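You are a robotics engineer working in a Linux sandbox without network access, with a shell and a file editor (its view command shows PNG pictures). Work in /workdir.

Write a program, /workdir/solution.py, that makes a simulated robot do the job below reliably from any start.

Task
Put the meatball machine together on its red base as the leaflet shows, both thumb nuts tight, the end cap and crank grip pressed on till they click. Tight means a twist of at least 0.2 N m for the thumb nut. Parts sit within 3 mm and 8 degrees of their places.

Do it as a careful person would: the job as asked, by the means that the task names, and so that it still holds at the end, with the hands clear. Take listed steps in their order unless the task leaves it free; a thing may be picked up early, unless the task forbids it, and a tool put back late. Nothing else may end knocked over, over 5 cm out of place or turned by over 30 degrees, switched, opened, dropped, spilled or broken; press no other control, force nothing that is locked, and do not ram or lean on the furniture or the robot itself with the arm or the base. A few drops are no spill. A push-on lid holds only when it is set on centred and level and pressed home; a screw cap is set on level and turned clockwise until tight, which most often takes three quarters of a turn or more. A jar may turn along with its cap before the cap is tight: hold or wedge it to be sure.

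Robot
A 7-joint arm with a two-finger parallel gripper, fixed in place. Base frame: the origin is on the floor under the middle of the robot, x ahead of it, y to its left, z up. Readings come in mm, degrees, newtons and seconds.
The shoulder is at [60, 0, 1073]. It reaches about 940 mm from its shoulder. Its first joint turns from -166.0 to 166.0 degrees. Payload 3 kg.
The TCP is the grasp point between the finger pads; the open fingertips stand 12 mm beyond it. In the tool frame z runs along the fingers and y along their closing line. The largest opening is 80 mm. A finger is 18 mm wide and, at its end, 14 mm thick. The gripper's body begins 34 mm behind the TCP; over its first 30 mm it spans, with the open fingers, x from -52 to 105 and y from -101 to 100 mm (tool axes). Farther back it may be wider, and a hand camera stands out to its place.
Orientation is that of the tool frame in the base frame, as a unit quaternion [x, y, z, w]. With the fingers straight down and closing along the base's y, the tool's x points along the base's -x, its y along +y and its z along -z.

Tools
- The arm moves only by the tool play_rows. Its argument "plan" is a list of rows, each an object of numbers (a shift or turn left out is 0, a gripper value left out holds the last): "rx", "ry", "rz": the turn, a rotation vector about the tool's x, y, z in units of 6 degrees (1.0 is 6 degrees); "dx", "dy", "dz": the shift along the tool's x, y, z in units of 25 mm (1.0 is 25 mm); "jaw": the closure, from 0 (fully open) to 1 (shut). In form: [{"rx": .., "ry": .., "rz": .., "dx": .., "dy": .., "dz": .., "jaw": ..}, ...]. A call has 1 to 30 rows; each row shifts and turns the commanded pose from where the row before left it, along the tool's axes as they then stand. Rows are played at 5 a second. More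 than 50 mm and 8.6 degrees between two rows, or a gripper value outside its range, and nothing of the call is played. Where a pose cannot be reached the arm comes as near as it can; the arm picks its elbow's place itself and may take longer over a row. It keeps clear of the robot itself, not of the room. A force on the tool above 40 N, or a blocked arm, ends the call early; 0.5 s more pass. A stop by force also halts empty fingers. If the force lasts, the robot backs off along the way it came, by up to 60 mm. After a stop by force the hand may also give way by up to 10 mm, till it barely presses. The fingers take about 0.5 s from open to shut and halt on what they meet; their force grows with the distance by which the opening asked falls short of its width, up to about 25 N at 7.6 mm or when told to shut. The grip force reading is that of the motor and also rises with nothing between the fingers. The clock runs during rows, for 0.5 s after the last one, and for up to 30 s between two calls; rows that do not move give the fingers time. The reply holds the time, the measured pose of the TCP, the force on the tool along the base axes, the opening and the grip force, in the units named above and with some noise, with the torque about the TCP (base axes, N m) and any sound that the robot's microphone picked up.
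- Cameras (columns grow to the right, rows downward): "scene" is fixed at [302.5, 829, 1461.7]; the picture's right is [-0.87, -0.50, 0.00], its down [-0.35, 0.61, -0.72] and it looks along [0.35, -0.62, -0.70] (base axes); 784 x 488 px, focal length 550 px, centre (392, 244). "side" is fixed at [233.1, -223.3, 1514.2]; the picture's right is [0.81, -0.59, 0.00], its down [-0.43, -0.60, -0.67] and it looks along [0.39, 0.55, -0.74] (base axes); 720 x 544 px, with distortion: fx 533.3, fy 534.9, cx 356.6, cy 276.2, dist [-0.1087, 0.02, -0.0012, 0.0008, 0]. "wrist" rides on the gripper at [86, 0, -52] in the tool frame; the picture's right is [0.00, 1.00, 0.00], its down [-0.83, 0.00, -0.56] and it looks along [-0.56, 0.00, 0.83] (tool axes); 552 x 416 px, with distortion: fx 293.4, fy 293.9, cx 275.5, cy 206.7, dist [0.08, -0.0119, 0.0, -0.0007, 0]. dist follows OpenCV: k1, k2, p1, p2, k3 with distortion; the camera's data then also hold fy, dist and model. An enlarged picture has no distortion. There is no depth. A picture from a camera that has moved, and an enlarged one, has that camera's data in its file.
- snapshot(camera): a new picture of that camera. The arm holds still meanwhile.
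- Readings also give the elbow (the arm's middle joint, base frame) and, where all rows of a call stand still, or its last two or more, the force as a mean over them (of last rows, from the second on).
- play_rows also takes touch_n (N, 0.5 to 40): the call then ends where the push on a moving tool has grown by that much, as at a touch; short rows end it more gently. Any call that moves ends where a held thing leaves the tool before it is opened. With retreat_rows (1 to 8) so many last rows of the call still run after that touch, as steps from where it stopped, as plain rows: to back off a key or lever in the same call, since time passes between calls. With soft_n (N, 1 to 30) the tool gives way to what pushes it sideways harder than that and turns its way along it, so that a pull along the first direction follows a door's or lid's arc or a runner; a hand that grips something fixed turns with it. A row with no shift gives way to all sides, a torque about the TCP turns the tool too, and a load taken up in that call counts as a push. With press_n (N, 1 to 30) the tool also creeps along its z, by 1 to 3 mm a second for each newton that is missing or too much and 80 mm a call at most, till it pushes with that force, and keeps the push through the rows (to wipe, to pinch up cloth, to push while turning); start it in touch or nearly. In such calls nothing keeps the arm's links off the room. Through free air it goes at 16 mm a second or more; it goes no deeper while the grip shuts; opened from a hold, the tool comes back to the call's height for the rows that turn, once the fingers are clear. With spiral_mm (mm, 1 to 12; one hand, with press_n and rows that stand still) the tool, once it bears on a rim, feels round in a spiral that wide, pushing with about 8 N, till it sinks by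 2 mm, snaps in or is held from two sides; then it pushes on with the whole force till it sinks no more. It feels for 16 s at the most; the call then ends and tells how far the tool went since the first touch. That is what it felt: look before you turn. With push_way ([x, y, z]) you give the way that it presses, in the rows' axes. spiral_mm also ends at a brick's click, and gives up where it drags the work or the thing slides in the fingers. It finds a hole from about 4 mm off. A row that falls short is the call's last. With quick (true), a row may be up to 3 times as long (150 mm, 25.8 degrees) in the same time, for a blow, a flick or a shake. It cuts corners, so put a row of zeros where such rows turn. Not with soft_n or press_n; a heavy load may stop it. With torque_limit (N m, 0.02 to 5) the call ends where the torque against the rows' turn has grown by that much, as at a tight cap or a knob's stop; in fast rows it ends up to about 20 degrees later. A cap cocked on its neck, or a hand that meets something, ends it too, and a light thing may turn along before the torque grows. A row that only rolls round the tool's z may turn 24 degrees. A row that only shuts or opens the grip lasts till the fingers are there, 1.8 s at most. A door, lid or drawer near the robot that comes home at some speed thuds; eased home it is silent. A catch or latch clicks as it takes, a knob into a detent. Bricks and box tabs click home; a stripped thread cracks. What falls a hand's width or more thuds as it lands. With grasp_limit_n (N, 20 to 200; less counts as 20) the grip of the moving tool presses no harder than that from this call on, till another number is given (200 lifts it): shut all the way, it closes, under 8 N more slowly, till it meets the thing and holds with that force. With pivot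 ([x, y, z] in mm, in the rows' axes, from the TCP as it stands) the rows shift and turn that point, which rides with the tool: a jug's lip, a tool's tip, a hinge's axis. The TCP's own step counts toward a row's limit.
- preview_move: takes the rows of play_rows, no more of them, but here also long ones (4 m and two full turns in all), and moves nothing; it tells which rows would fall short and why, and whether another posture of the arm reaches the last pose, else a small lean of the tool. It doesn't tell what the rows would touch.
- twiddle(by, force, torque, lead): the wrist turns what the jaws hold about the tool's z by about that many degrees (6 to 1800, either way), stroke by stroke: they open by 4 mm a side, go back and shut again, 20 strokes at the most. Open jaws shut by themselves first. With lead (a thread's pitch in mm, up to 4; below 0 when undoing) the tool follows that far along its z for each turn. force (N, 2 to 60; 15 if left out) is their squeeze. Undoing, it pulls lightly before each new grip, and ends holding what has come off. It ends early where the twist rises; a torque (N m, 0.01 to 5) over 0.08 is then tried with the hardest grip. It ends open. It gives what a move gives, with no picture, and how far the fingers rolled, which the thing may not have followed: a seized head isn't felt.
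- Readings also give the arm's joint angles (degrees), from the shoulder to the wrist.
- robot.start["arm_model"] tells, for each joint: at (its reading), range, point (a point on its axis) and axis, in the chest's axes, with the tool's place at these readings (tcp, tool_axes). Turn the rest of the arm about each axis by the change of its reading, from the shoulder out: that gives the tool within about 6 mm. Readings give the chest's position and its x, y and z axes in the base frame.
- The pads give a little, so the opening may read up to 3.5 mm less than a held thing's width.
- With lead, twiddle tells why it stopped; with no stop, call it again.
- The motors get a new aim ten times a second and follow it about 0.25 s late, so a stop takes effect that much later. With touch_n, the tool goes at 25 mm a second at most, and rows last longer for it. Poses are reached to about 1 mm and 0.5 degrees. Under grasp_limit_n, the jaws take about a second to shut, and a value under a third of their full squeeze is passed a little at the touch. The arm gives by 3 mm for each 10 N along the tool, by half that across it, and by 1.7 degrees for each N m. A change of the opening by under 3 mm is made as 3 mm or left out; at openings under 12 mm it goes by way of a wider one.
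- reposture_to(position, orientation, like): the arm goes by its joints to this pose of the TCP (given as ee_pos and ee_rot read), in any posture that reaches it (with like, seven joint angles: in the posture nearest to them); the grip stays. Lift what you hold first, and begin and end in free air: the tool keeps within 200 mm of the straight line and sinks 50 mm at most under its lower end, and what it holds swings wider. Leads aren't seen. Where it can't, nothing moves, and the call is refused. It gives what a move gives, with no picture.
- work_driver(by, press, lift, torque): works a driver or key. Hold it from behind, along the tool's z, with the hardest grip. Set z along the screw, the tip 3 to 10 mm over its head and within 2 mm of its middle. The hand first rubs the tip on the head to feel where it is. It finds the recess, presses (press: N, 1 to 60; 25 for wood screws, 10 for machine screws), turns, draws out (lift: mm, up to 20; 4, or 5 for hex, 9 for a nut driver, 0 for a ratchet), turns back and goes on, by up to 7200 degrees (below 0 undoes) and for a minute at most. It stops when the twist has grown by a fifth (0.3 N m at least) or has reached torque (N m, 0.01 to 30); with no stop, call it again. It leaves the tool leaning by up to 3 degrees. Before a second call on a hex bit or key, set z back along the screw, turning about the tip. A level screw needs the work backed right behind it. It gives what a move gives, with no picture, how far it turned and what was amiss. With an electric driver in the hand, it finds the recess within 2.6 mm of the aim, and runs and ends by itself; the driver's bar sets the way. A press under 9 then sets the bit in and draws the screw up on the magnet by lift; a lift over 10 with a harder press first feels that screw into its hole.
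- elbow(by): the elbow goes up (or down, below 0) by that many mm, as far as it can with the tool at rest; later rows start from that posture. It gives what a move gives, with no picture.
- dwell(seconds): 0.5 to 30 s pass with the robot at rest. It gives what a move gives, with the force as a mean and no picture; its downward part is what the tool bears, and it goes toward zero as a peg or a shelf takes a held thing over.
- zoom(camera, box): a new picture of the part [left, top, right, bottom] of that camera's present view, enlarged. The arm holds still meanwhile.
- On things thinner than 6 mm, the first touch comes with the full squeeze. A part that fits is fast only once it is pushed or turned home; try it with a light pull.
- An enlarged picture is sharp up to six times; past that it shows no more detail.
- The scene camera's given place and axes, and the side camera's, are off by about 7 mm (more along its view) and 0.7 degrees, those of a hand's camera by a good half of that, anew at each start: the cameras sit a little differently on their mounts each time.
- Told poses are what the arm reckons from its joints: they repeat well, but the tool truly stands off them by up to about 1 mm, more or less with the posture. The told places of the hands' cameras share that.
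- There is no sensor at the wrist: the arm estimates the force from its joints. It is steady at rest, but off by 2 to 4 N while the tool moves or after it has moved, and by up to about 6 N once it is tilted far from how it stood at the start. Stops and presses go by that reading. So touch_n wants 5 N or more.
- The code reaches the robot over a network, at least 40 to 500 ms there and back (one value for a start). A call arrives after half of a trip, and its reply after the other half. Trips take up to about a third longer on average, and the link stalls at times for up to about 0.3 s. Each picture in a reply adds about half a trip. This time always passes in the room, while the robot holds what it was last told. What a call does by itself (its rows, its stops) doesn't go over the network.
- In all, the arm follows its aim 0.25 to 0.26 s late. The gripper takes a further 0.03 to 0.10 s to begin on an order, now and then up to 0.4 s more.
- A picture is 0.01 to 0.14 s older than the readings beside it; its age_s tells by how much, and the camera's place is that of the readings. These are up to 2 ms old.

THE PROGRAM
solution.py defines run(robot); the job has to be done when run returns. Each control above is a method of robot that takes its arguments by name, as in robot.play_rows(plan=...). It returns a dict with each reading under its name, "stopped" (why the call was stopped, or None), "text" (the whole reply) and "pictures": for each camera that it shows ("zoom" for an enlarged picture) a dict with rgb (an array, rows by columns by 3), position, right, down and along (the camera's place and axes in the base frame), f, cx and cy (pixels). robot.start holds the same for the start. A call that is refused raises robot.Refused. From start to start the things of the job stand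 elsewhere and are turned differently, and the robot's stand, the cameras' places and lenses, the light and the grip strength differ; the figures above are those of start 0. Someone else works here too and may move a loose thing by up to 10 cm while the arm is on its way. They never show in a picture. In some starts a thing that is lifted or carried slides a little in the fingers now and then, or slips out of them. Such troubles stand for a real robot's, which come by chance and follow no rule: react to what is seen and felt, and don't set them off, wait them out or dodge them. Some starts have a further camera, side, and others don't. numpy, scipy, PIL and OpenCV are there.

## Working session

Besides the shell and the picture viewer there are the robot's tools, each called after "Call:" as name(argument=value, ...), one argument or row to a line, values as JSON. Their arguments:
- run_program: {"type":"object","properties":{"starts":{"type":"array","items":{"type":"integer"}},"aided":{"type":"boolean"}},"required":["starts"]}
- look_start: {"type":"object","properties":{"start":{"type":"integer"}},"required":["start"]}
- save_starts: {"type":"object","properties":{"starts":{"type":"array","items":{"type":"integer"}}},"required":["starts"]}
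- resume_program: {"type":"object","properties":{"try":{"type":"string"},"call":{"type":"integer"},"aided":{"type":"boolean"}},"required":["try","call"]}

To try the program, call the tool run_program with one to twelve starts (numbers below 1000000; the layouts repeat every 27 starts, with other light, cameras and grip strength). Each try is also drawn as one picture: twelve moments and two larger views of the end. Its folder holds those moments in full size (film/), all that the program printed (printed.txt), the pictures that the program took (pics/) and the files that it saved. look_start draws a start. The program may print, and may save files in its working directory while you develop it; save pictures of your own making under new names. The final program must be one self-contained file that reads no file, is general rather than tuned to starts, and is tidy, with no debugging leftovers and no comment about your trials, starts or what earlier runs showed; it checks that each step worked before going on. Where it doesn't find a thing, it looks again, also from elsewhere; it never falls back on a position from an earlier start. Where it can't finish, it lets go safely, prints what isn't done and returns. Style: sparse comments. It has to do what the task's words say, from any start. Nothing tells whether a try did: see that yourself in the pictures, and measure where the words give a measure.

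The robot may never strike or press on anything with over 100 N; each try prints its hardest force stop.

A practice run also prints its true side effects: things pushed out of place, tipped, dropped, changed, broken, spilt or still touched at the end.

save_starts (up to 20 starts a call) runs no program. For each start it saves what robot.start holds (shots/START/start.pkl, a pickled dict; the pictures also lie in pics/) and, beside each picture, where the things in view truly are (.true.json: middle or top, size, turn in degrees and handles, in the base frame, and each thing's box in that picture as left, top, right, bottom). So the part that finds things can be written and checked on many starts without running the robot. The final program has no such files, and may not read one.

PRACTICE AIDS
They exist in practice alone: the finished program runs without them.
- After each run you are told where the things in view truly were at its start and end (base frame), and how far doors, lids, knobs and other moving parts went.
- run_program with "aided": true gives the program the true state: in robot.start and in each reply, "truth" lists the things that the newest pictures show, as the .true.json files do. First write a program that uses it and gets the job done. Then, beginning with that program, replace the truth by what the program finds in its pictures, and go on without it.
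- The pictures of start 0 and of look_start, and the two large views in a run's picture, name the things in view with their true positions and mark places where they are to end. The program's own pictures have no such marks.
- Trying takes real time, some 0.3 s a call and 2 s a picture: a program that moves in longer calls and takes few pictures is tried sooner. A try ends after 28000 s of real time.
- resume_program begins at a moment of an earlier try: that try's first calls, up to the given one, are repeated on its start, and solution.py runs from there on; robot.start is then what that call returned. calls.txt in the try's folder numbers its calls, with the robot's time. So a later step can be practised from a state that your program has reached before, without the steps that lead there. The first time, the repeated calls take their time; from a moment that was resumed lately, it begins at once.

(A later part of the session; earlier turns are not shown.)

```bash
cd /workdir/dev; cat p0_head.py p1_solids.py p2_parts.py
```

```text
"""Puts the meatball machine together. Lengths are in mm, angles in degrees, poses are 4x4 matrices."""
import functools
import itertools
import math

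import cv2
import numpy as np
from scipy.spatial.transform import Rotation

EX, EY, EZ = np.eye(3)


def unit(v):
    v = np.asarray(v, float)
    return v / np.maximum(np.linalg.norm(v, axis=-1, keepdims=True), 1e-12)


def frame(rot=None, at=(0, 0, 0)):
    pose = np.eye(4)
    if rot is not None:
        pose[:3, :3] = rot
    pose[:3, 3] = at
    return pose


def shift(x, y=None, z=None):
    return frame(at=x if y is None else (x, y, z))


def spin(vector):
    return frame(cv2.Rodrigues(np.asarray(vector, float))[0])


def turn(axis, degrees):
    return spin(unit(axis) * math.radians(degrees))


def inv(pose):
    return frame(pose[:3, :3].T, -pose[:3, :3].T @ pose[:3, 3])


def apply(pose, points):
    return np.asarray(points, float) @ pose[:3, :3].T + pose[:3, 3]


def rotvec(pose):
    return Rotation.from_matrix(pose[:3, :3]).as_rotvec()


def angle(a, b):
    return math.degrees(math.acos(np.clip(unit(a) @ unit(b), -1, 1)))


def swing(a, b):
    """The shortest turn that takes direction a to direction b."""
    axis = np.cross(a, b)
    if np.linalg.norm(axis) < 1e-9:
        axis = np.cross(a, EX if abs(a[0]) < 0.9 else EY)
    return turn(axis, angle(a, b))


def about(point, pose):
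    return shift(point) @ pose @ shift(-np.asarray(point, float))


def blend(a, b, share):
    pose = a @ spin(rotvec(inv(a) @ b) * share)
    pose[:3, 3] = a[:3, 3] + (b[:3, 3] - a[:3, 3]) * share
    return pose


def gap(a, b):
    return np.linalg.norm(a[:3, 3] - b[:3, 3]), math.degrees(np.linalg.norm(rotvec(inv(a) @ b)))


def heading(pose):
    return math.degrees(math.atan2(pose[1, 0], pose[0, 0]))


def wrap(degrees, period=360):
    return (degrees + period / 2) % period - period / 2


# ---------------------------------------------------------------- solids

def segment_points(a, b, step):
    a, b = np.asarray(a, float), np.asarray(b, float)
    n = max(1, round(np.linalg.norm(b - a) / step))
    return a + ((np.arange(n) + 0.5) / n)[:, None] * (b - a), np.tile(unit(b - a), (n, 1))


class Lathe:
    """A solid of revolution about z. Its (r, z) outline runs outward along the bottom, then up."""
    CELL, RIM = 0.1, 4

    def __init__(self, outline, at=(0, 0), smooth=()):
        self.outline, self.at, self.smooth = np.array(outline, float), np.array([*at, 0.0]), smooth
        self.radius, self.top = self.outline.max(0)
        self.bottom = self.outline[:, 1].min()
        self.lo = self.at + (-self.radius, -self.radius, self.bottom)
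        self.hi = self.at + (self.radius, self.radius, self.top)
        self.corner = np.array([-self.radius - self.RIM, self.bottom - self.RIM])
        size = np.array([2 * self.radius, self.top - self.bottom]) + 2 * self.RIM
        mask = np.zeros((size[::-1] / self.CELL).astype(int) + 1, np.uint8)
        for side in (1, -1):
            cv2.fillPoly(mask, [np.round((self.outline * (side, 1) - self.corner) / self.CELL).astype(np.int32)], 1)
        self.table = self.CELL * (cv2.distanceTransform(1 - mask, cv2.DIST_L2, 5)
                                  - np.maximum(cv2.distanceTransform(mask, cv2.DIST_L2, 5) - 1, 0))

    def distance(self, p):
        r, z = np.hypot(p[..., 0] - self.at[0], p[..., 1] - self.at[1]), p[..., 2]
        rc = np.minimum(r, self.radius + self.RIM - self.CELL)
        zc = np.clip(z, self.bottom - self.RIM, self.top + self.RIM - self.CELL)
        near = self.table[((zc - self.corner[1]) / self.CELL + 0.5).astype(int),
                          ((rc - self.corner[0]) / self.CELL + 0.5).astype(int)]
        return near + np.hypot(r - rc, z - zc)

    def creases(self, step):
        for i, (r, z) in enumerate(self.outline):
            if r > 0 and i not in self.smooth:
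                a = np.linspace(0, 2 * np.pi, max(8, round(2 * np.pi * r / step)), endpoint=False)
                yield (self.at + np.c_[r * np.cos(a), r * np.sin(a), np.full(len(a), z)],
                       np.c_[-np.sin(a), np.cos(a), 0 * a])

    def limbs(self, eye, step):
        x, y, height = eye - self.at
        for (r0, z0), (r1, z1) in zip(self.outline, np.roll(self.outline, -1, 0)):
            if z1 - z0 < max(0.5, step / 2):
                continue
            cosine = (r0 + (r0 - r1) / (z1 - z0) * (z0 - height)) / max(math.hypot(x, y), 1e-6)
            if abs(cosine) < 0.98:
                for side in (1, -1):
                    a = math.atan2(y, x) + side * math.acos(cosine)
                    c, s = math.cos(a), math.sin(a)
                    yield segment_points(self.at + (r0 * c, r0 * s, z0), self.at + (r1 * c, r1 * s, z1), step)


class Block:
    def __init__(self, lo, hi):
        self.lo, self.hi = np.array(lo, float), np.array(hi, float)

    def distance(self, p):
        d = np.abs(p - (self.lo + self.hi) / 2) - (self.hi - self.lo) / 2
        x, y, z = d[..., 0], d[..., 1], d[..., 2]
        outside = np.sqrt(np.maximum(x, 0) ** 2 + np.maximum(y, 0) ** 2 + np.maximum(z, 0) ** 2)
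        return outside + np.minimum(np.maximum(np.maximum(x, y), z), 0)

    def creases(self, step):
        for axis in range(3):
            for picks in ((0, 0), (0, 1), (1, 0), (1, 1)):
                a = np.where(np.insert(picks, axis, 0), self.hi, self.lo)
                yield segment_points(a, np.where(np.insert(picks, axis, 1), self.hi, self.lo), step)

    def limbs(self, eye, step):
        return ()


class Flight:
    """The right-handed blade of an auger."""

    def __init__(self, radius, start, pitch, turns, thickness, phase):
        self.radius, self.start, self.pitch, self.turns = radius, start, pitch, turns
        self.half, self.phase = thickness / 2, math.radians(phase)
        self.lo = np.array([-radius, -radius, start - self.half])
        self.hi = np.array([radius, radius, start + pitch * turns + self.half])

    def distance(self, p):
        share = (np.arctan2(p[..., 1], p[..., 0]) - self.phase) / (2 * np.pi) % 1
        lap = np.clip(np.round((p[..., 2] - self.start) / self.pitch - share), 0, np.floor(self.turns - share))
        off = np.abs(p[..., 2] - self.start - (lap + share) * self.pitch) - self.half
        out = np.hypot(p[..., 0], p[..., 1]) - self.radius
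        return np.hypot(np.maximum(off, 0), np.maximum(out, 0)) + np.minimum(np.maximum(off, out), 0)

    def creases(self, step):
        t = np.linspace(1e-3, self.turns - 1e-3, round(2 * np.pi * self.radius * self.turns / step))
        a = 2 * np.pi * t + self.phase
        along = unit(np.c_[-np.sin(a), np.cos(a), np.full(len(t), self.pitch / (2 * np.pi * self.radius))])
        for side in (self.half, -self.half):
            rim = np.c_[self.radius * np.cos(a), self.radius * np.sin(a), self.start + t * self.pitch + side]
            yield rim, along
            for end in rim[[0, -1]]:
                yield segment_points(end * (0, 0, 1), end, step)

    def limbs(self, eye, step):
        return ()


class Shape:
    def __init__(self, solids, holes=()):
        self.solids, self.holes = solids, holes
        self.lo = np.min([s.lo for s in solids], 0)
        self.hi = np.max([s.hi for s in solids], 0)
        self.middle = (self.lo + self.hi) / 2
        self.reach = np.linalg.norm(self.hi - self.lo) / 2
        self.cache = {}

    def distance(self, p):
        d = self.solids[0].distance(p)
        for solid in self.solids[1:]:
            d = np.minimum(d, solid.distance(p))
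        for hole in self.holes:
            d = np.maximum(d, -hole.distance(p))
        return d

    def nearest(self, points, cap):
        """The least distance of some points from the solids, up to a cap."""
        points = points[np.all((points > self.lo - cap) & (points < self.hi + cap), 1)]
        if self.holes:
            return self.distance(points).min(initial=cap)
        for solid in self.solids:
            near = points[np.all((points > solid.lo - cap) & (points < solid.hi + cap), 1)]
            if len(near):
                cap = min(cap, solid.distance(near).min())
        return cap

    def normals(self, points):
        return unit(np.stack([self.distance(points + e) - self.distance(points - e) for e in 0.3 * np.eye(3)], -1))

    def skin(self, step=3.0):
        """Points all over the surface."""
        if ('skin', step) not in self.cache:
            grids = [np.stack(np.meshgrid(*(np.linspace(a - 0.4, b + 0.4, int((b - a) / step) + 2)
                                            for a, b in zip(s.lo, s.hi))), -1).reshape(-1, 3) for s in self.solids]
            points = np.concatenate([g[np.abs(s.distance(g)) < 0.6 * step] for g, s in zip(grids, self.solids)])
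            points -= self.normals(points) * self.distance(points)[:, None]
            self.cache['skin', step] = points[np.abs(self.distance(points)) < 0.3]
        return self.cache['skin', step]

    def on_skin(self, pieces):
        pieces = list(pieces) or [(np.zeros((0, 3)), np.zeros((0, 3)))]
        points, tangents = (np.concatenate(c) for c in zip(*pieces))
        keep = np.abs(self.distance(points)) < 0.25
        return points[keep], tangents[keep]

    def edges(self, eye, step):
        """Points on the creases and on the limbs seen from the eye, with their tangents."""
        if step not in self.cache:
            self.cache[step] = self.on_skin(c for s in (*self.solids, *self.holes) for c in s.creases(step))
        limbs = self.on_skin(c for s in self.solids for c in s.limbs(eye, step))
        return (np.concatenate(c) for c in zip(self.cache[step], limbs))

    def hides(self, points, eye):
        """Which points have this shape between them and the eye."""
        rays = unit(eye - points)
        with np.errstate(divide='ignore', invalid='ignore'):
            ends = (np.array([self.lo, self.hi])[:, None] - points) / rays
        t = np.maximum(np.nanmax(ends.min(0), 1), 0.3)
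        last = np.minimum(np.nanmin(ends.max(0), 1), np.linalg.norm(eye - points, axis=1))
        hidden = np.zeros(len(points), bool)
        live = np.flatnonzero(t < last)
        for i in range(60):
            if not len(live):
                break
            d = self.distance(points[live] + rays[live] * t[live, None])
            hidden[live] = d < -0.12
            t[live] += np.maximum(d, 0.5 + 0.08 * i)
            live = live[(d >= -0.12) & (t[live] < last[live])]
        return hidden


# ---------------------------------------------------------------- the kit
# The base's frame: origin under its middle, x toward the right post, y away from the label.

POST = 66
BOARD_HEIGHT = 750
DOWN = frame(np.diag([-1.0, 1, -1]))


def rod(radius, bottom, top, at=(0, 0)):
    return Lathe([(0, bottom), (radius, bottom), (radius, top), (0, top)], at)


def tube(inner, outer, bottom, top, at=(0, 0)):
    return Lathe([(inner, bottom), (outer, bottom), (outer, top), (inner, top)], at)


def plate(half_width, middle, end):
    def hole(radius, x):
        r = radius + 1
        return Lathe([(0, -1), (r, -1), (r, 0), (radius, 1), (radius, 7), (r, 8), (r, 9), (0, 9)], (x, 0))
    return Shape([Block((-80, -half_width, 0), (80, half_width, 8))], [hole(middle, 0), hole(end, POST), hole(end, -POST)])


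BASE = Shape([Block((-90, -55, 0), (90, 55, 13.5)),
              Lathe([(27, 13), (31.5, 13), (31.5, 16.5), (28.5, 16.5), (27, 15)]),
              *(Lathe([(0, 13), (9, 13), (9, 71.6), (6, 71.6), (6, 167), (5, 168), (3, 168), (3, 187.5), (2, 189), (0, 189)],
                      (x, 0)) for x in (POST, -POST))])
BOARD = Shape([Block((-360, -195, -10), (360, 125, 0))])
HOLDERS = Shape([tube(20.5, 24.5, 0, 18, (-230, -145)), tube(20.5, 24.5, 0, 30, (-230, -35)), rod(15, 0, 8, (-310, -145)),
                 rod(5, 0, 14, (160, -65)), Block((166, 15, 0), (174, 55, 8)), Block((216, 15, 0), (224, 55, 8)),
                 *(Block((x - 4, y - w, 0), (x + 4, y + w, 12)) for x in (-45, 45) for y, w in ((-107, 27), (-173, 14)))])

SHAPES = {
    'catch cup': Shape([Lathe([(0, 0), (24.8, 0), (28, 34), (26.9, 34), (23.9, 2), (0, 2)])]),
    'carrier plate': plate(27, 20.6, 6.45),
    'nozzle': Shape([Lathe([(9.4, 0), (12.6, 0), (20, 10.5), (20, 16), (28, 16), (28, 32), (25.9, 32), (24.5, 30.5),
                            (24.5, 20.4), (16.9, 20.4), (16.9, 16)])]),
    'die plate': Shape([tube(18.5, 23.9, 0, 4), Lathe([(3.6, 0), (8, 0), (8, 18), (5, 18), (3.6, 16.6)]),
                        *(Block(lo, hi) for a, b in ((7, 20), (-20, -7))
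                          for lo, hi in (((a, -3, 0), (b, 3, 3.9)), ((-3, a, 0), (3, b, 3.9))))]),
    'barrel': Shape([Lathe([(20.6, 0), (23.9, 0), (23.9, 50.3), (23, 52), (21.4, 52), (20.6, 51)])]),
    'feed spindle': Shape([Lathe([(0, 0), (1.4, 0), (3, 4), (3, 9.2), (6, 9.2), (6, 99), (2.9, 99), (2.9, 119), (2.1, 120),
                                  (0, 120)]), Block((-3.9, -3.9, 99), (3.9, 3.9, 109)), Flight(19.6, 12.7, 17, 2.25, 3.2, 0)]),
    'hopper': Shape([Lathe([(25.4, 0), (27.5, 0), (27.5, 11), (47, 24), (47, 31), (43.9, 31), (43.9, 24.7), (20.6, 10.4),
                            (20.6, 8.5), (24.6, 8.5), (24.6, 1)])]),
    'bridge bar': plate(14, 9, 3.45),
    'bearing bush': Shape([Lathe([(6.4, 0), (8.7, 0), (8.7, 7), (12, 7), (12, 24), (7, 24), (6.4, 23.2)])]),
    'thumb nut': Shape([Lathe([(3.2, 0), (8, 0), (8, 4), (12.3, 4), (12.3, 14), (3.2, 14)])]),
    'crank': Shape([Block((-11, -11, 0), (11, 11, 11.5)), Block((10, -7.5, 1), (73.5, 7.5, 10.3)),
                    Lathe([(0, 10), (3.9, 10), (3.9, 33.3), (3, 34.4), (0, 34.4)], (65, 0))],
                   [Block((-4.6, -4.6, -0.2), (4.6, 4.6, 11.7))]),
    'end cap': Shape([Lathe([(4.3, 0), (9, 0), (9, 13), (6, 16), (0, 16), (0, 11), (3, 11), (3, 1.3)])]),
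    'crank grip': Shape([Lathe([(5.4, 0), (10, 0), (10, 26), (11.4, 32), (10.5, 39), (6.1, 42), (0, 42), (0, 25), (4, 25),
                                (4, 1.4)], smooth=(2, 3))]),
}
```

```bash
cd /workdir/dev; cat p3_view.py p4a_base.py p5_kin.py
```

```text
# ---------------------------------------------------------------- fitting shapes to pictures

class Mount:
    """How a camera really sits, relative to its told pose."""

    def __init__(self):
        self.fix = np.eye(4)


class View:
    def __init__(self, picture, mount):
        self.mount = mount
        axes = np.array([picture['right'], picture['down'], picture['along']], float).T
        self.told = frame(Rotation.from_matrix(axes).as_matrix(), picture['position'])
        self.focal = np.array([picture['f'], picture.get('fy', picture['f'])], float)
        self.centre = np.array([picture['cx'], picture['cy']], float)
        self.rgb = np.ascontiguousarray(picture['rgb'][..., :3])
        if 'dist' in picture:
            matrix = np.array([[self.focal[0], 0, self.centre[0]], [0, self.focal[1], self.centre[1]], [0, 0, 1]])
            self.rgb = cv2.undistort(self.rgb, matrix, np.array(picture['dist'], float))
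        self.size = np.array(self.rgb.shape[1::-1])
        self.blockers = []
        image = np.log(cv2.GaussianBlur(self.rgb.astype(np.float32), (0, 0), 0.8) + 25)
        self.slopes = [cv2.Sobel(image, -1, 1 - k, k, ksize=3) / 8 for k in (0, 1)]
        self.grain = max(0.002, float(np.percentile(np.linalg.norm(self.slopes[0], axis=2), 40)))

    @property
    def pose(self):
        return self.told @ self.mount.fix

    def project(self, points):
        q = apply(inv(self.pose), points)
        return q[..., :2] / np.maximum(q[..., 2:], 1) * self.focal + self.centre, q[..., 2]

    def inside(self, uv, margin=2):
        return np.all((uv > margin) & (uv < self.size - 1 - margin), -1)

    def ray(self, uv):
        xy = (np.asarray(uv, float) - self.centre) / self.focal
        return np.concatenate([xy, np.ones_like(xy[..., :1])], -1) @ self.pose[:3, :3].T

    def onto(self, uv, height):
        rays = self.ray(uv)
        return self.pose[:3, 3] + rays * ((height - self.pose[2, 3]) / rays[..., 2:])

    def outline(self, shape, pose, step, blockers=()):
        """The visible edge points of a shape: in space, in the picture, and their normals there."""
        eye = self.pose[:3, 3]
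        own_eye = apply(inv(pose), eye)
        points, tangents = shape.edges(own_eye, step)
        uv, depth = self.project(apply(pose, points))
        keep = np.flatnonzero(self.inside(uv) & (depth > 10))
        keep = keep[~shape.hides(points[keep], own_eye)]
        points, tangents, uv = apply(pose, points[keep]), tangents[keep] @ pose[:3, :3].T, uv[keep]
        keep = np.linalg.norm(np.cross(tangents, unit(points - eye)), axis=1) > 0.3
        for other, where in (*blockers, *self.blockers):
            keep[keep] = ~other.hides(apply(inv(where), points[keep]), apply(inv(where), eye))
        points, uv = points[keep], uv[keep]
        along = unit(self.project(points + 0.1 * tangents[keep])[0] - uv)
        return points, uv, along[:, ::-1] * (1, -1)

    def contrast(self, uv, normals, offsets):
        """How sharply the picture changes across each edge, at some offsets along its normal."""
        at = (uv[:, None] + normals[:, None] * offsets[:, None]).astype(np.float32)
        gx, gy = (cv2.remap(s, at, None, cv2.INTER_LINEAR) for s in self.slopes)
        nx, ny = normals[:, 0, None, None], normals[:, 1, None, None]
        across = np.linalg.norm(gx * nx + gy * ny, axis=2)
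        return np.maximum(across - np.linalg.norm(gx * ny - gy * nx, axis=2), 0)

    def match(self, uv, normals, reach):
        """For each edge point the offset in pixels to the likeliest edge near it, and its clearness."""
        stride = max(1.0, reach / 14)
        offsets = np.arange(-math.ceil(reach / stride) - 1, math.ceil(reach / stride) + 2) * stride
        g = self.contrast(uv, normals, offsets)
        left, mid, right = g[:, :-2], g[:, 1:-1], g[:, 2:]
        clear = np.clip((mid - 1.5 * self.grain) / (mid + 3 * self.grain + 0.01), 0, 1) * (mid >= left) * (mid > right)
        worth = clear * (mid + 0.01) ** 0.25 * np.exp(-2 * (offsets[1:-1] / reach) ** 2)
        pick = np.arange(len(uv)), worth.argmax(1)
        nudge = 0.5 * (left[pick] - right[pick]) / np.minimum(left[pick] - 2 * mid[pick] + right[pick], -1e-9)
        return offsets[1:-1][pick[1]] + stride * np.clip(nudge, -0.5, 0.5), clear[pick]

    def constraints(self, shape, pose, reach, step, blockers=()):
        """Edge points, the direction in which each is measured, its miss in mm, and a weight."""
        points, uv, normals = self.outline(shape, pose, step, blockers)
        if len(points) < 3:
            return np.zeros((0, 3)), np.zeros((0, 3)), np.zeros(0), np.zeros(0)
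        q = apply(inv(self.pose), points)
        scale = self.focal[0] / q[:, 2]
        offsets, clear = self.match(uv, normals, max(1.6, reach * np.median(scale)))
        ways = np.c_[normals, -np.sum(normals * q[:, :2], 1) / q[:, 2]] @ self.pose[:3, :3].T
        return points, ways, offsets / scale, clear


def tints(rgb):
    """How red, how brassy and how blue each pixel is."""
    r, g, b = np.moveaxis(np.log(rgb.astype(np.float32) + 6), -1, 0)
    return r - np.maximum(g, b), np.minimum(r, g) - b, b - r


def find_base(views):
    """A rough pose of the red base, from where the pictures show it and the blue board around it."""
    cell = 5
    x, y = np.meshgrid(np.arange(-700, 1300, cell), np.arange(-1200, 1200, cell))
    grid = np.dstack([x, y, np.full(x.shape, BOARD_HEIGHT + 8)])
    red, blue = np.zeros((2, *x.shape), np.float32)
    for view in views:
        uv, depth = view.project(grid)
        redness, _, blueness = tints(cv2.remap(view.rgb, uv.astype(np.float32), None, cv2.INTER_LINEAR))
        seen = view.inside(uv) & (depth > 50)
        red += seen * (redness > 0.5)
        blue += seen * (blueness > 0.33)
    red, blue = np.sqrt(red), np.sqrt(blue)
    patch = np.dstack(np.meshgrid(*[np.arange(-430, 431, cell)] * 2, [0]))
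    best = (0, None)
    for yaw in range(0, 360, 3):
        pose = turn(EZ, yaw)
        p = apply(inv(pose), patch)
        plinth, board = (np.all((p > s.lo)[..., :2] & (p < s.hi)[..., :2], -1).astype(np.float32) for s in (BASE, BOARD))
        score = (np.maximum(cv2.filter2D(red - blue, -1, plinth / plinth.sum()), 0)
                 * cv2.filter2D(blue, -1, board / board.sum()) * (grid @ pose[:3, 1] > 0))
        at = np.unravel_index(score.argmax(), score.shape)
        if score[at] > best[0]:
            best = score[at], shift(x[at], y[at], BOARD_HEIGHT) @ pose
    return best[1] if best[0] > 0.2 else None


# ---------------------------------------------------------------- the arm's geometry

class Kinematics:
    REST = np.array([0.0, 10, 0, 110, 0, 65, -45])

    def __init__(self, start):
        model = start['arm_model']
        chest = frame(np.array(start['chest axes']).T, start['chest position'])
        self.zero = np.array(model['at'], float)
        self.low, self.high = np.array(model['range'], float).T
        self.points = apply(chest, model['point'])
        self.axes = unit(model['axis']) @ chest[:3, :3].T
        self.tool = chest @ frame(Rotation.from_matrix(np.array(model['tool_axes']).T).as_matrix(), model['tcp'])
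        self.shoulder = self.points[0]
        cross = np.array([np.cross(np.eye(3), a) for a in self.axes])
        self.twist = np.zeros((2, 7, 4, 4))
        for k, rot in enumerate((cross, cross @ cross)):
            self.twist[k, :, :3, :3] = rot
            self.twist[k, :, :3, 3] = -np.einsum('nij,nj->ni', rot, self.points)

    def links(self, q):
        """How far each link is moved from where it stood at the start."""
        a = np.radians(q - self.zero)[:, None, None]
        moves = np.eye(4) + np.sin(a) * self.twist[0] + (1 - np.cos(a)) * self.twist[1]
        for i in range(1, 7):
            moves[i] = moves[i - 1] @ moves[i]
        return moves

    def forward(self, q):
        return self.links(q)[6] @ self.tool

    def joints(self, moves):
        return (np.einsum('nij,nj->ni', moves[:, :3, :3], self.points) + moves[:, :3, 3],
                np.einsum('nij,nj->ni', moves[:, :3, :3], self.axes))

    def solve(self, goal, seed, relax=0.0, margin=4, rounds=40):
        """Joint angles for a tool pose, or None. With relax the spare freedom goes toward an easy posture."""
        low, high = self.low + margin, self.high - margin
        q = np.clip(seed, low, high)
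        for i in range(rounds):
            moves = self.links(q)
            pose = moves[6] @ self.tool
            miss = np.r_[goal[:3, 3] - pose[:3, 3], 300 * cv2.Rodrigues(goal[:3, :3] @ pose[:3, :3].T)[0].ravel()]
            size = np.linalg.norm(miss)
            if size < 0.3 and (not relax or i > 12):
                return q
            points, axes = self.joints(moves)
            jac = np.r_[np.cross(axes, pose[:3, 3] - points).T, 300 * axes.T] * (np.pi / 180)
            miss *= min(1, 150 / max(size, 1e-9))
            drift = np.zeros(7)
            if relax and i < 12:
                drift = relax * (self.REST - q) * (0, 0, 1, 0, 0.3, 0, 0)
                drift += 3 * relax * (np.maximum(low + 15 - q, 0) - np.maximum(q - high + 15, 0))
            for _ in range(2):
                step = drift + jac.T @ np.linalg.solve(jac @ jac.T + (0.002 + size * 0.004) * np.eye(6), miss - jac @ drift)
                stuck = ((q <= low) & (step < 0)) | ((q >= high) & (step > 0))
                if not stuck.any():
                    break
                jac, drift = jac * ~stuck, drift * ~stuck
            q = np.clip(q + step, low, high)
        return None

    def postures(self, goal):
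        """Elbow-up postures that reach a tool pose, the easiest first."""
        wrist = goal[:3, 3] - 207 * goal[:3, 2] - self.shoulder
        if np.linalg.norm(wrist) > 810:
            return []
        found = []
        for roll in (0, 110, -110):
            seed = self.REST.copy()
            seed[0], seed[4] = math.degrees(math.atan2(wrist[1], wrist[0])), roll
            pose = self.forward(seed)
            spare = heading(inv(pose) @ swing(goal[:3, 2], pose[:3, 2]) @ goal)
            seed[6] += wrap(spare * np.sign(self.axes[6] @ self.tool[:3, 2]))
            q = self.solve(goal, seed, relax=0.6)
            if q is not None and abs(q[2]) < 75 and not any(np.abs(q - p).max() < 25 for p in found):
                found.append(q)
                if self.strain(q) < 1:
                    break
        return sorted(found, key=self.strain)

    def strain(self, q):
        near = np.maximum(0, 1 - np.minimum(q - self.low, self.high - q) / 25)
        return (q[2] / 60) ** 2 + (q[4] / 120) ** 2 + 3 * np.sum(near ** 2) + 3 * max(0, 1 - (q[3] - 25) / 25) ** 2
```

```bash
cd /workdir/dev; cat p6_world.py p7_arm.py lib.py
```

```text
# ---------------------------------------------------------------- what is where, and what would collide

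HAND = Shape([Block((-23, -103, -112), (23, 103, -34)), Block((-32, -60, -112), (32, 60, -62)),
              Block((-53, -18, -86), (-29, 18, -47)), Block((75, -15, -87), (107, 15, -50)),
              Block((20, -6, -100), (80, 6, -65)), Block((-25, -92, -155), (25, 106, -112)), rod(46, -265, -112)])


@functools.cache
def fingers(opening):
    def pair(x, near, far, z0, z1):
        near, far = opening / 2 + near, opening / 2 + far
        return Block((-x, near, z0), (x, far, z1)), Block((-x, -far, z0), (x, -near, z1))
    return Shape([*pair(9, 0, 14.6, -9, 12), *pair(10, 7, 21, -17, -9), *pair(10.5, 11, 27, -34, -17)])


def corners(shape):
    if 'corners' not in shape.cache:
        shape.cache['corners'] = np.array([c for s in shape.solids for c in itertools.product(*zip(s.lo, s.hi))])
    return shape.cache['corners']


class World:
    def __init__(self, base):
        self.base = base
        self.poses = {}
        self.clutter = np.zeros((0, 3))
        self.rim = np.concatenate([p for p, _ in BOARD.solids[0].creases(3) if p[:, 2].min() == 0])

    def things(self, skip=()):
        fixed = [(BASE, self.base), (HOLDERS, self.base)]
        return fixed + [(shape_of(name), pose) for name, pose in self.poses.items() if name not in skip]

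    def cloud(self, skip=()):
        return np.concatenate([apply(pose, shape.skin()) for shape, pose in self.things(skip)]
                              + [apply(self.base, self.rim), self.clutter])

    def height(self, points):
        """How far points are above the board or, beside it, the table."""
        p = apply(inv(self.base), points)
        return p[..., 2] + 10 * np.any((p[..., :2] < BOARD.lo[:2]) | (p[..., :2] > BOARD.hi[:2]), -1)

    def hand_room(self, cloud, tool, opening, cap):
        local = apply(inv(tool), cloud)
        for shape in (fingers(round(opening)), HAND):
            cap = min(shape.nearest(local, cap), self.height(apply(tool, corners(shape))).min())
        return cap

    def part_room(self, cloud, shape, pose, cap):
        return min(shape.nearest(apply(inv(pose), cloud), cap), self.height(apply(pose, shape.skin())).min())

    def arm_room(self, cloud, kinematics, q):
        points, axes = kinematics.joints(kinematics.links(q))
        elbow, wrist, across = points[3], points[5], axes[5]
        balls = [wrist + (elbow - wrist) * t + across * side
                 for t, sides in ((0, (-65, 0, 65)), (0.2, (-55, 0, 55)), (0.4, (-30, 30)), (0.6, (0,)), (0.8, (0,)), (1, (0,)))
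                 for side in sides]
        balls = np.array(balls + [points[6]])
        high = cloud[cloud[:, 2] > balls[:, 2].min() - 110]
        apart = np.linalg.norm(high[::3, None] - balls, axis=2).min(initial=110)
        return min(apart, self.height(balls).min()) - 60


def shape_of(name):
    return SHAPES[name.rstrip('12 ')]


# ---------------------------------------------------------------- moving and looking

class Trouble(Exception):
    """A step didn't go as planned."""


def pose_of(reading):
    return frame(Rotation.from_quat(reading['ee_rot']).as_matrix(), reading['ee_pos'])


class Arm:
    def __init__(self, robot):
        self.robot, self.reading = robot, robot.start
        self.kinematics = Kinematics(robot.start)
        self.aim = self.pose
        self.mount = Mount()
        self.wide = robot.start['pictures']['wrist']
        self.camera = inv(self.pose) @ View(self.wide, self.mount).told
        self.world = None
        self.held = None

    @property
    def pose(self):
        return pose_of(self.reading)

    @property
    def q(self):
        return np.array(self.reading['joint angles'], float)

    @property
    def width(self):
        return self.reading['width']

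    def call(self, control, **arguments):
        try:
            reply = getattr(self.robot, control)(**arguments)
        except self.robot.Refused as refusal:
            raise Trouble(f'{control} was refused: {refusal}') from refusal
        self.reading = {**self.reading, **reply}
        return reply

    def play(self, rows, **options):
        """Plays rows and returns why they were stopped, if they were."""
        for i in range(0, len(rows), 30):
            stopped = self.call('play_rows', plan=rows[i:i + 30], **options)['stopped']
            if stopped:
                self.aim = self.pose
                return stopped
        return None

    def line(self, *goals, step=40, degrees=8, rest=0, **options):
        rows = []
        for goal in goals:
            n = max(1, math.ceil(max(np.array(gap(self.aim, goal)) / (step, degrees))))
            poses = [blend(self.aim, goal, i / n) for i in range(n + 1)]
            for a, b in zip(poses, poses[1:]):
                move = inv(a) @ b
                values = (*move[:3, 3] / 25, *np.degrees(rotvec(move)) / 6)
                rows.append(dict(zip(('dx', 'dy', 'dz', 'rx', 'ry', 'rz'), map(float, values))))
            self.aim = goal
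        return self.play(rows + [{'dz': 0.0}] * rest, **options)

    def jaws(self, opening, **options):
        return self.play([{'jaw': float(np.clip(1 - opening / 80, 0, 1))}], **options)

    def settle(self, goal, tolerance=0.5):
        """In free air: takes up what is left between the measured pose and the goal."""
        for _ in range(3):
            distance, twist = gap(self.pose, goal)
            if distance < tolerance and twist < 0.6 * tolerance:
                break
            self.aim = blend(goal, self.pose, 0.7 if distance < 1.2 else 1)
            self.line(goal)

    def repose(self, q):
        goal = self.kinematics.forward(q)
        reply = self.call('reposture_to', position=goal[:3, 3].tolist(), like=q.tolist(),
                          orientation=Rotation.from_matrix(goal[:3, :3]).as_quat().tolist())
        self.aim = goal
        if reply['stopped'] or gap(self.pose, goal)[0] > 5:
            self.aim = self.pose
            raise Trouble(f"the arm didn't get there: {reply['stopped']}")

    def room(self, cloud, q, cap):
        tool = self.kinematics.forward(q)
        cap = min(self.world.hand_room(cloud, tool, self.width, cap), self.world.arm_room(cloud, self.kinematics, q) + 10)
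        if self.held:
            cap = self.world.part_room(cloud, shape_of(self.held[0]), tool @ self.held[1], cap)
        return cap

    def sweep_is_free(self, cloud, a, b, margin):
        """Checks a move by the joints; only its ends may be nearer to things than the margin."""
        span = max(float(np.abs(b - a) @ (13, 13, 8, 9, 5, 5, 2.5)), 1)
        ends = min(margin, self.room(cloud, a, margin) - 2), min(margin, self.room(cloud, b, margin) - 2)
        done = 0
        while done < span:
            room = self.room(cloud, a + (b - a) * done / span, 50)
            if room < min(margin, ends[0] + 0.1 * done, ends[1] + 0.1 * (span - done)):
                return False
            done += max(8, room)
        return True

    def raised(self, q, lift):
        tool = self.kinematics.forward(q)
        inward = unit((self.kinematics.shoulder - tool[:3, 3]) * (1, 1, 0))
        for lean in (0, 0.3, 0.7):
            up = self.kinematics.solve(shift(lift * (EZ + lean * inward)) @ tool, q)
            if up is not None and np.abs(up - q).max() < 60:
                return up
        return None

    def travel(self, q):
        """Goes to a posture by the joints, over whatever is in the way."""
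        cloud = self.world.cloud(self.held[:1] if self.held else ())
        here, free = self.q, functools.partial(self.sweep_is_free, cloud, margin=22)
        lifts = (0, 60, 130, 220)
        starts, ends = ({lift: self.raised(end, lift) if lift else end for lift in lifts} for end in (here, q))
        for up, down in sorted(itertools.product(lifts, lifts), key=lambda p: sum(p) + 50 * np.count_nonzero(p)):
            a, b = starts[up], ends[down]
            if a is not None and b is not None and free(a, b) and free(here, a) and free(b, q):
                for via in [a] * bool(up) + [b] * bool(down) + [q]:
                    self.repose(via)
                return
        raise Trouble('no free way for the arm')

    def effort(self, q):
        return np.abs((q - self.q) * (1.3, 1.3, 1.3, 1, 1, 1, 1)).max() / 90 + self.kinematics.strain(q)

    def vantage(self, target, directions, distances):
        """The easiest posture from which the hand camera sees the target from one of these directions."""
        cloud, options = self.world.cloud(), []
        for distance in distances:
            for way, roll in itertools.product(directions, range(0, 360, 40)):
                camera = shift(target + unit(way) * distance) @ swing(EZ, -unit(way)) @ turn(EZ, roll) @ turn(EX, -8)
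                tool = camera @ inv(self.camera)
                if angle(tool[:3, 2], -EZ) < 50:
                    options.append((gap(tool, self.pose)[1] / 90 + gap(tool, self.pose)[0] / 600, tool))
            found = []
            for _, tool in sorted(options, key=lambda o: o[0]):
                if self.world.hand_room(cloud, tool, 80, 30) >= 30:
                    found += [q for q in self.kinematics.postures(tool)[:1] if self.room(cloud, q, 30) >= 25]
                if len(found) >= 5:
                    break
            if found:
                return min(found, key=self.effort)
            options = []
        return None

    def window(self, points):
        """The part of the hand camera's present picture that holds these points."""
        p = self.wide
        q = apply(inv(self.pose @ self.camera @ self.mount.fix), points)
        xy = np.clip(q[:, :2] / np.maximum(q[:, 2:], 5), -1.2, 1.2)
        r2 = np.sum(xy ** 2, 1, keepdims=True)
        k = p.get('dist', (0, 0))
        uv = xy * (1 + k[0] * r2 + k[1] * r2 ** 2) * p['f'] + (p['cx'], p['cy'])
        size = np.array(p['rgb'].shape[1::-1])
        return np.clip(uv.min(0), 0, size), np.clip(uv.max(0), 0, size), size

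    def zoom(self, middle, half, size):
        middle = np.clip(middle, half, size - half)
        box = np.r_[middle - half, middle + half]
        return self.call('zoom', camera='wrist', box=[int(round(v)) for v in box])['pictures']['zoom']

    def picture(self, points, tiles=1):
        """An enlarged picture of these points, pieced together from up to tiles x tiles pictures."""
        lo, hi, size = self.window(points)
        half = size * np.clip(np.max((hi - lo) / size) / tiles * (1.06 if tiles > 1 else 1), 1 / 6, 1) / 2
        counts = np.clip(np.ceil((hi - lo) / (1.9 * half)), 1, tiles).astype(int)
        middles = [np.linspace(a + h, b - h, n) if n > 1 else [(a + b) / 2] for a, b, h, n in zip(lo, hi, half, counts)]
        shots = [self.zoom(np.array(m), half, size) for m in itertools.product(*middles)]
        view = View(shots[0] if len(shots) == 1 else stitch(shots), self.mount)
        view.blockers = [(fingers(round(self.width)), self.pose)]
        return view


def stitch(shots):
    """Joins pictures that were taken from one pose."""
    focal = float(np.median([s['f'] for s in shots]))
    spans = np.array([[(np.array(corner) - (s['cx'], s['cy'])) / s['f'] for corner in ((0, 0), s['rgb'].shape[1::-1])]
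                      for s in shots])
    centre = -spans[:, 0].min(0) * focal
    size = tuple(int(v) for v in spans[:, 1].max(0) * focal + centre)
    total, weight = 0, 1e-6
    for s in shots:
        k = focal / s['f']
        warp = np.array([[k, 0, centre[0] - k * s['cx']], [0, k, centre[1] - k * s['cy']]])
        fade = cv2.distanceTransform(np.pad(np.ones(np.array(s['rgb'].shape[:2]) - 4, np.uint8), 2), cv2.DIST_C, 3)
        fade = cv2.warpAffine(np.minimum(fade, 12), warp, size)[..., None]
        total = total + fade * cv2.warpAffine(s['rgb'][..., :3], warp, size, flags=cv2.INTER_CUBIC, borderMode=cv2.BORDER_REPLICATE)
        weight = weight + fade
    rgb = cv2.inpaint((total / weight + 0.5).astype(np.uint8), (weight[..., 0] < 0.01).astype(np.uint8), 1, cv2.INPAINT_NS)
    return {**shots[0], 'rgb': rgb, 'f': focal, 'fy': focal, 'cx': centre[0], 'cy': centre[1]}


import pickle,glob,sys,time,json,os
for f in sorted(glob.glob('/workdir/dev/p[0-9]*.py')): exec(compile(open(f).read(),f,'exec'))
sys.path.insert(0,'/workdir/dev'); from mont import mont
np.set_printoptions(precision=2,suppress=True,linewidth=170)
def draw(v,items,step=1.5,col=(0,255,0)):
    S=2; im=cv2.resize(v.rgb,None,fx=S,fy=S,interpolation=cv2.INTER_CUBIC)
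    for sh,T in items:
        for u in v.outline(sh,T,step)[1]: cv2.circle(im,tuple(np.round((u*S+.5)*4).astype(int).tolist()),4,col,-1,cv2.LINE_AA,2)
    return cv2.resize(im,None,fx=1/S,fy=1/S,interpolation=cv2.INTER_AREA)
def truth(s):
    T={}
    for f in glob.glob(f'/workdir/shots/{s}/pics/*.true.json'):
        for t in json.load(open(f))['things']: T[(t['name'],tuple(t['centre']))]=t
    return list(T.values())
def true_base(s):
    c=[t for t in truth(s) if t['name']=='carrier plate'][0]
    return shift(c['centre'][0],c['centre'][1],750)@turn(EZ,c['yaw'])@shift(0,107,0)
```

```bash
cd /workdir; cat dev/geo.py; cat dev/mont.py; ls runs; ls shots/0 shots/0/pics; cat shots/0/pics/*wrist*.true.json | head -80
```

```text
import pickle,glob,sys
for f in ('p0_head','p1_solids','p3_view','shapes0'): exec(open(f'/workdir/dev/{f}.py').read())
sys.path.insert(0,'/workdir/dev'); from mont import mont
np.set_printoptions(precision=2,suppress=True,linewidth=170)
def load(run,pat,m):
    V=[]
    for f in sorted(glob.glob(f'/workdir/runs/{run}/{pat}.pkl')):
        p=pickle.load(open(f,'rb'))
        if 'dist' in p: continue
        v=View(p,m); v.name=p['name']; V.append(v)
    return V
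def draw(v,items,crop=None):
    S=2; im=cv2.resize(v.rgb,None,fx=S,fy=S,interpolation=cv2.INTER_CUBIC)
    for sh,T in items:
        for u in v.outline(sh,T,1.5)[1]: cv2.circle(im,tuple(np.round((u*S+.5)*4).astype(int).tolist()),3,(0,255,0),-1,cv2.LINE_AA,2)
    return cv2.resize(im,None,fx=1/S,fy=1/S,interpolation=cv2.INTER_AREA)
def calib(items,V,m,reaches,free=True):
    for reach in reaches:
        n=6+6*len(items); H=np.eye(n)*1e-6; b=np.zeros(n); E=[]
        for v in V:
            for k,(sh,T) in enumerate(items):
                P,W,e,w=v.constraints(sh,T,reach,2)
                if not len(P): continue
                w=w/(1+(e/(reach*.35))**2)**2
                J=np.zeros((len(P),n)); q=apply(inv(v.pose),P); Wc=W@v.pose[:3,:3]
                J[:,:3]=-np.cross(q,Wc); J[:,3:6]=-Wc
                if free:
                    J[:,6+6*k:9+6*k]=np.cross(P-T[:3,3],W); J[:,9+6*k:12+6*k]=W
                H+=J.T@(J*w[:,None]); b+=J.T@(w*e); E.append(np.abs(e[w>.1]))
        d=np.linalg.solve(H,b); m.fix=m.fix@frame(spin(d[:3])[:3,:3],d[3:6])
        for k,(sh,T) in enumerate(items):
            T[:3,:3]=spin(d[6+6*k:9+6*k])[:3,:3]@T[:3,:3]; T[:3,3]+=d[9+6*k:12+6*k]
    print('fix',m.fix[:3,3],np.degrees(rotvec(m.fix)),'med',np.median(np.concatenate(E)))
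def fitdims(name,p,sets,reaches,keys=None,freepose=True):
    """sets: list of (views,T)"""
    keys=list(p) if keys is None else keys
    for reach in reaches:
        sh=mk(name,p); sd=[mk(name,{**p,k:p[k]+(.3 if k not in('ph','turns') else {'ph':3,'turns':.01}[k])}) for k in keys]
        AV=[v for V,T in sets for v in V]; n0=len(keys)+6*len(sets); n=n0+3*len(AV); H=np.diag([2.]*len(keys)+[1e3,1e3,1e3,.1,.1,.1]*len(sets)+[3.]*3*len(AV)); b=np.zeros(n)
        for i,v in enumerate(AV): v.off=getattr(v,'off',np.zeros(3)); b[n0+3*i:n0+3*i+3]=-3*v.off
        for j,(V,T) in enumerate(sets):
            for v in V:
                P,W,e,w=v.constraints(sh,T,reach,1)
                if len(P)<5: continue
                w=w/(1+(e/(reach*.4))**2)**2
                J=np.zeros((len(P),n)); eye=apply(inv(T),v.pose[:3,3]); Q=apply(inv(T),P); Wl=W@T[:3,:3]
                from scipy.spatial import cKDTree
                for i,s2 in enumerate(sd):
                    Q2,T2=s2.edges(eye,1); dd,ii=cKDTree(Q2).query(Q); dq=Q2[ii]-Q; dq-=T2[ii]*np.sum(dq*T2[ii],1)[:,None]
                    J[:,i]=np.sum(dq*Wl,1)*(np.linalg.norm(dq,axis=1)<1.2)/.3
                o=len(keys)+6*j
                if freepose: J[:,o:o+3]=np.cross(P-T[:3,3],W); J[:,o+3:o+6]=W
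                o=n0+3*AV.index(v); J[:,o:o+3]=-W*(reach<1.3)
                H+=J.T@(J*w[:,None]); b+=J.T@(w*e)
        d=np.linalg.solve(H,b)
        for i,v in enumerate(AV): v.off+=d[n0+3*i:n0+3*i+3]; v.told[:3,3]+=d[n0+3*i:n0+3*i+3]
        for i,k in enumerate(keys): p[k]+=d[i]*{'ph':10,'turns':1/30}.get(k,1)
        for j,(V,T) in enumerate(sets):
            o=len(keys)+6*j; T[:3,:3]=spin(d[o:o+3])[:3,:3]@T[:3,:3]; T[:3,3]+=d[o+3:o+6]
    sg=np.sqrt(np.diag(np.linalg.inv(H)))
    print(name,', '.join(f"{k}={p[k]:.2f}"+('?' if sg[i]>.3 else '') for i,k in enumerate(keys)))
    for V,T in sets: print('   at',T[:3,3],'z',T[:3,2],'yaw %.1f'%heading(T))
def at(x,y,z,yaw=0): return shift(x,y,z)@turn(EZ,yaw)
import sys,pickle,numpy as np
from PIL import Image
def load(f):
    if f.endswith('.pkl'): return pickle.load(open(f,'rb'))['rgb']
    return np.array(Image.open(f).convert('RGB'))
def mont(ims,cols,out,scale=1):
    h=max(i.shape[0] for i in ims); w=max(i.shape[1] for i in ims)
    rows=(len(ims)+cols-1)//cols
    W=Image.new('RGB',(w*cols,h*rows))
    for k,im in enumerate(ims): W.paste(Image.fromarray(im),((k%cols)*w,(k//cols)*h))
    if scale!=1: W=W.resize((int(W.width*scale),int(W.height*scale)),Image.LANCZOS)
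    W.save(out)
if __name__=='__main__':
    mont([load(f) for f in sys.argv[3:]],int(sys.argv[2]),sys.argv[1])
001_start0
003_start9
004_start0
004_start9
005_start0
005_start5
shots/0:
pics
start.pkl

shots/0/pics:
000_scene.json
000_scene.png
000_scene.true.json
000_side.json
000_side.png
000_side.true.json
000_wrist.json
000_wrist.png
000_wrist.true.json
{"time_s": 0.0, "things": [{"name": "catch cup", "centre": [552.0, 344.0, 767.0], "size": [56.0, 56.0, 34.0], "yaw": 41.0, "tilt": 0, "foot_top_z": [750.0, 784.0], "box": [238, 224, 278, 266]}, {"name": "carrier plate", "centre": [618.0, 210.0, 766.0], "size": [160.0, 54.0, 8.0], "yaw": -90.0, "tilt": 0, "foot_top_z": [762.0, 770.0], "box": [118, 261, 228, 289]}, {"name": "nozzle", "centre": [624.0, 474.0, 766.0], "size": [56.0, 56.0, 32.0], "yaw": 174.0, "tilt": 0, "foot_top_z": [750.0, 782.0], "box": [323, 265, 361, 297]}, {"name": "die plate", "centre": [576.0, 558.0, 762.0], "size": [48.0, 48.0, 18.0], "yaw": -82.0, "tilt": 13, "foot_top_z": [747.0, 777.0], "box": [381, 238, 412, 263]}, {"name": "barrel", "centre": [548.0, 479.0, 776.0], "size": [48.0, 48.0, 52.0], "yaw": -151.0, "tilt": 0, "foot_top_z": [750.0, 802.0], "box": [332, 222, 373, 272]}, {"name": "feed spindle", "centre": [782.0, 532.0, 765.0], "size": [39.0, 39.0, 120.0], "yaw": -119.0, "tilt": 102, "foot_top_z": [728.0, 803.0], "box": [352, 315, 379, 348]}, {"name": "hopper", "centre": [816.0, 477.0, 765.0], "size": [94.0, 94.0, 31.0], "yaw": 170.0, "tilt": 0, "foot_top_z": [750.0, 781.0], "box": [306, 329, 357, 367]}, {"name": "bridge bar", "centre": [552.0, 210.0, 766.0], "size": [160.0, 28.0, 8.0], "yaw": -90.0, "tilt": 0, "foot_top_z": [762.0, 770.0], "box": [107, 235, 223, 253]}, {"name": "bearing bush", "centre": [604.0, 69.0, 762.0], "size":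 [24.0, 24.0, 24.0], "yaw": -144.0, "tilt": 0, "foot_top_z": [750.0, 774.0], "box": [68, 259, 92, 280]}, {"name": "crank", "centre": [701.0, 76.0, 767.0], "size": [85.0, 22.0, 34.0], "yaw": 149.0, "tilt": 0, "foot_top_z": [749.0, 784.0], "box": [108, 287, 120, 293]}, {"name": "thumb nut", "centre": [830.0, 105.0, 757.0], "size": [26.0, 26.0, 14.0], "yaw": -118.0, "tilt": 0, "foot_top_z": [750.0, 764.0], "box": [144, 342, 149, 353]}, {"name": "thumb nut", "centre": [633.0, -65.0, 757.0], "size": [26.0, 26.0, 14.0], "yaw": 70.0, "tilt": 0, "foot_top_z": [750.0, 764.0], "box": [-10, 274, 11, 290]}, {"name": "end cap", "centre": [517.0, -38.0, 749.0], "size": [18.0, 18.0, 16.0], "yaw": 95.0, "tilt": 86, "foot_top_z": [737.0, 761.0]}, {"name": "crank grip", "centre": [821.0, -16.0, 761.0], "size": [23.0, 23.0, 42.0], "yaw": 63.0, "tilt": 86, "foot_top_z": [744.0, 777.0]}]}
```

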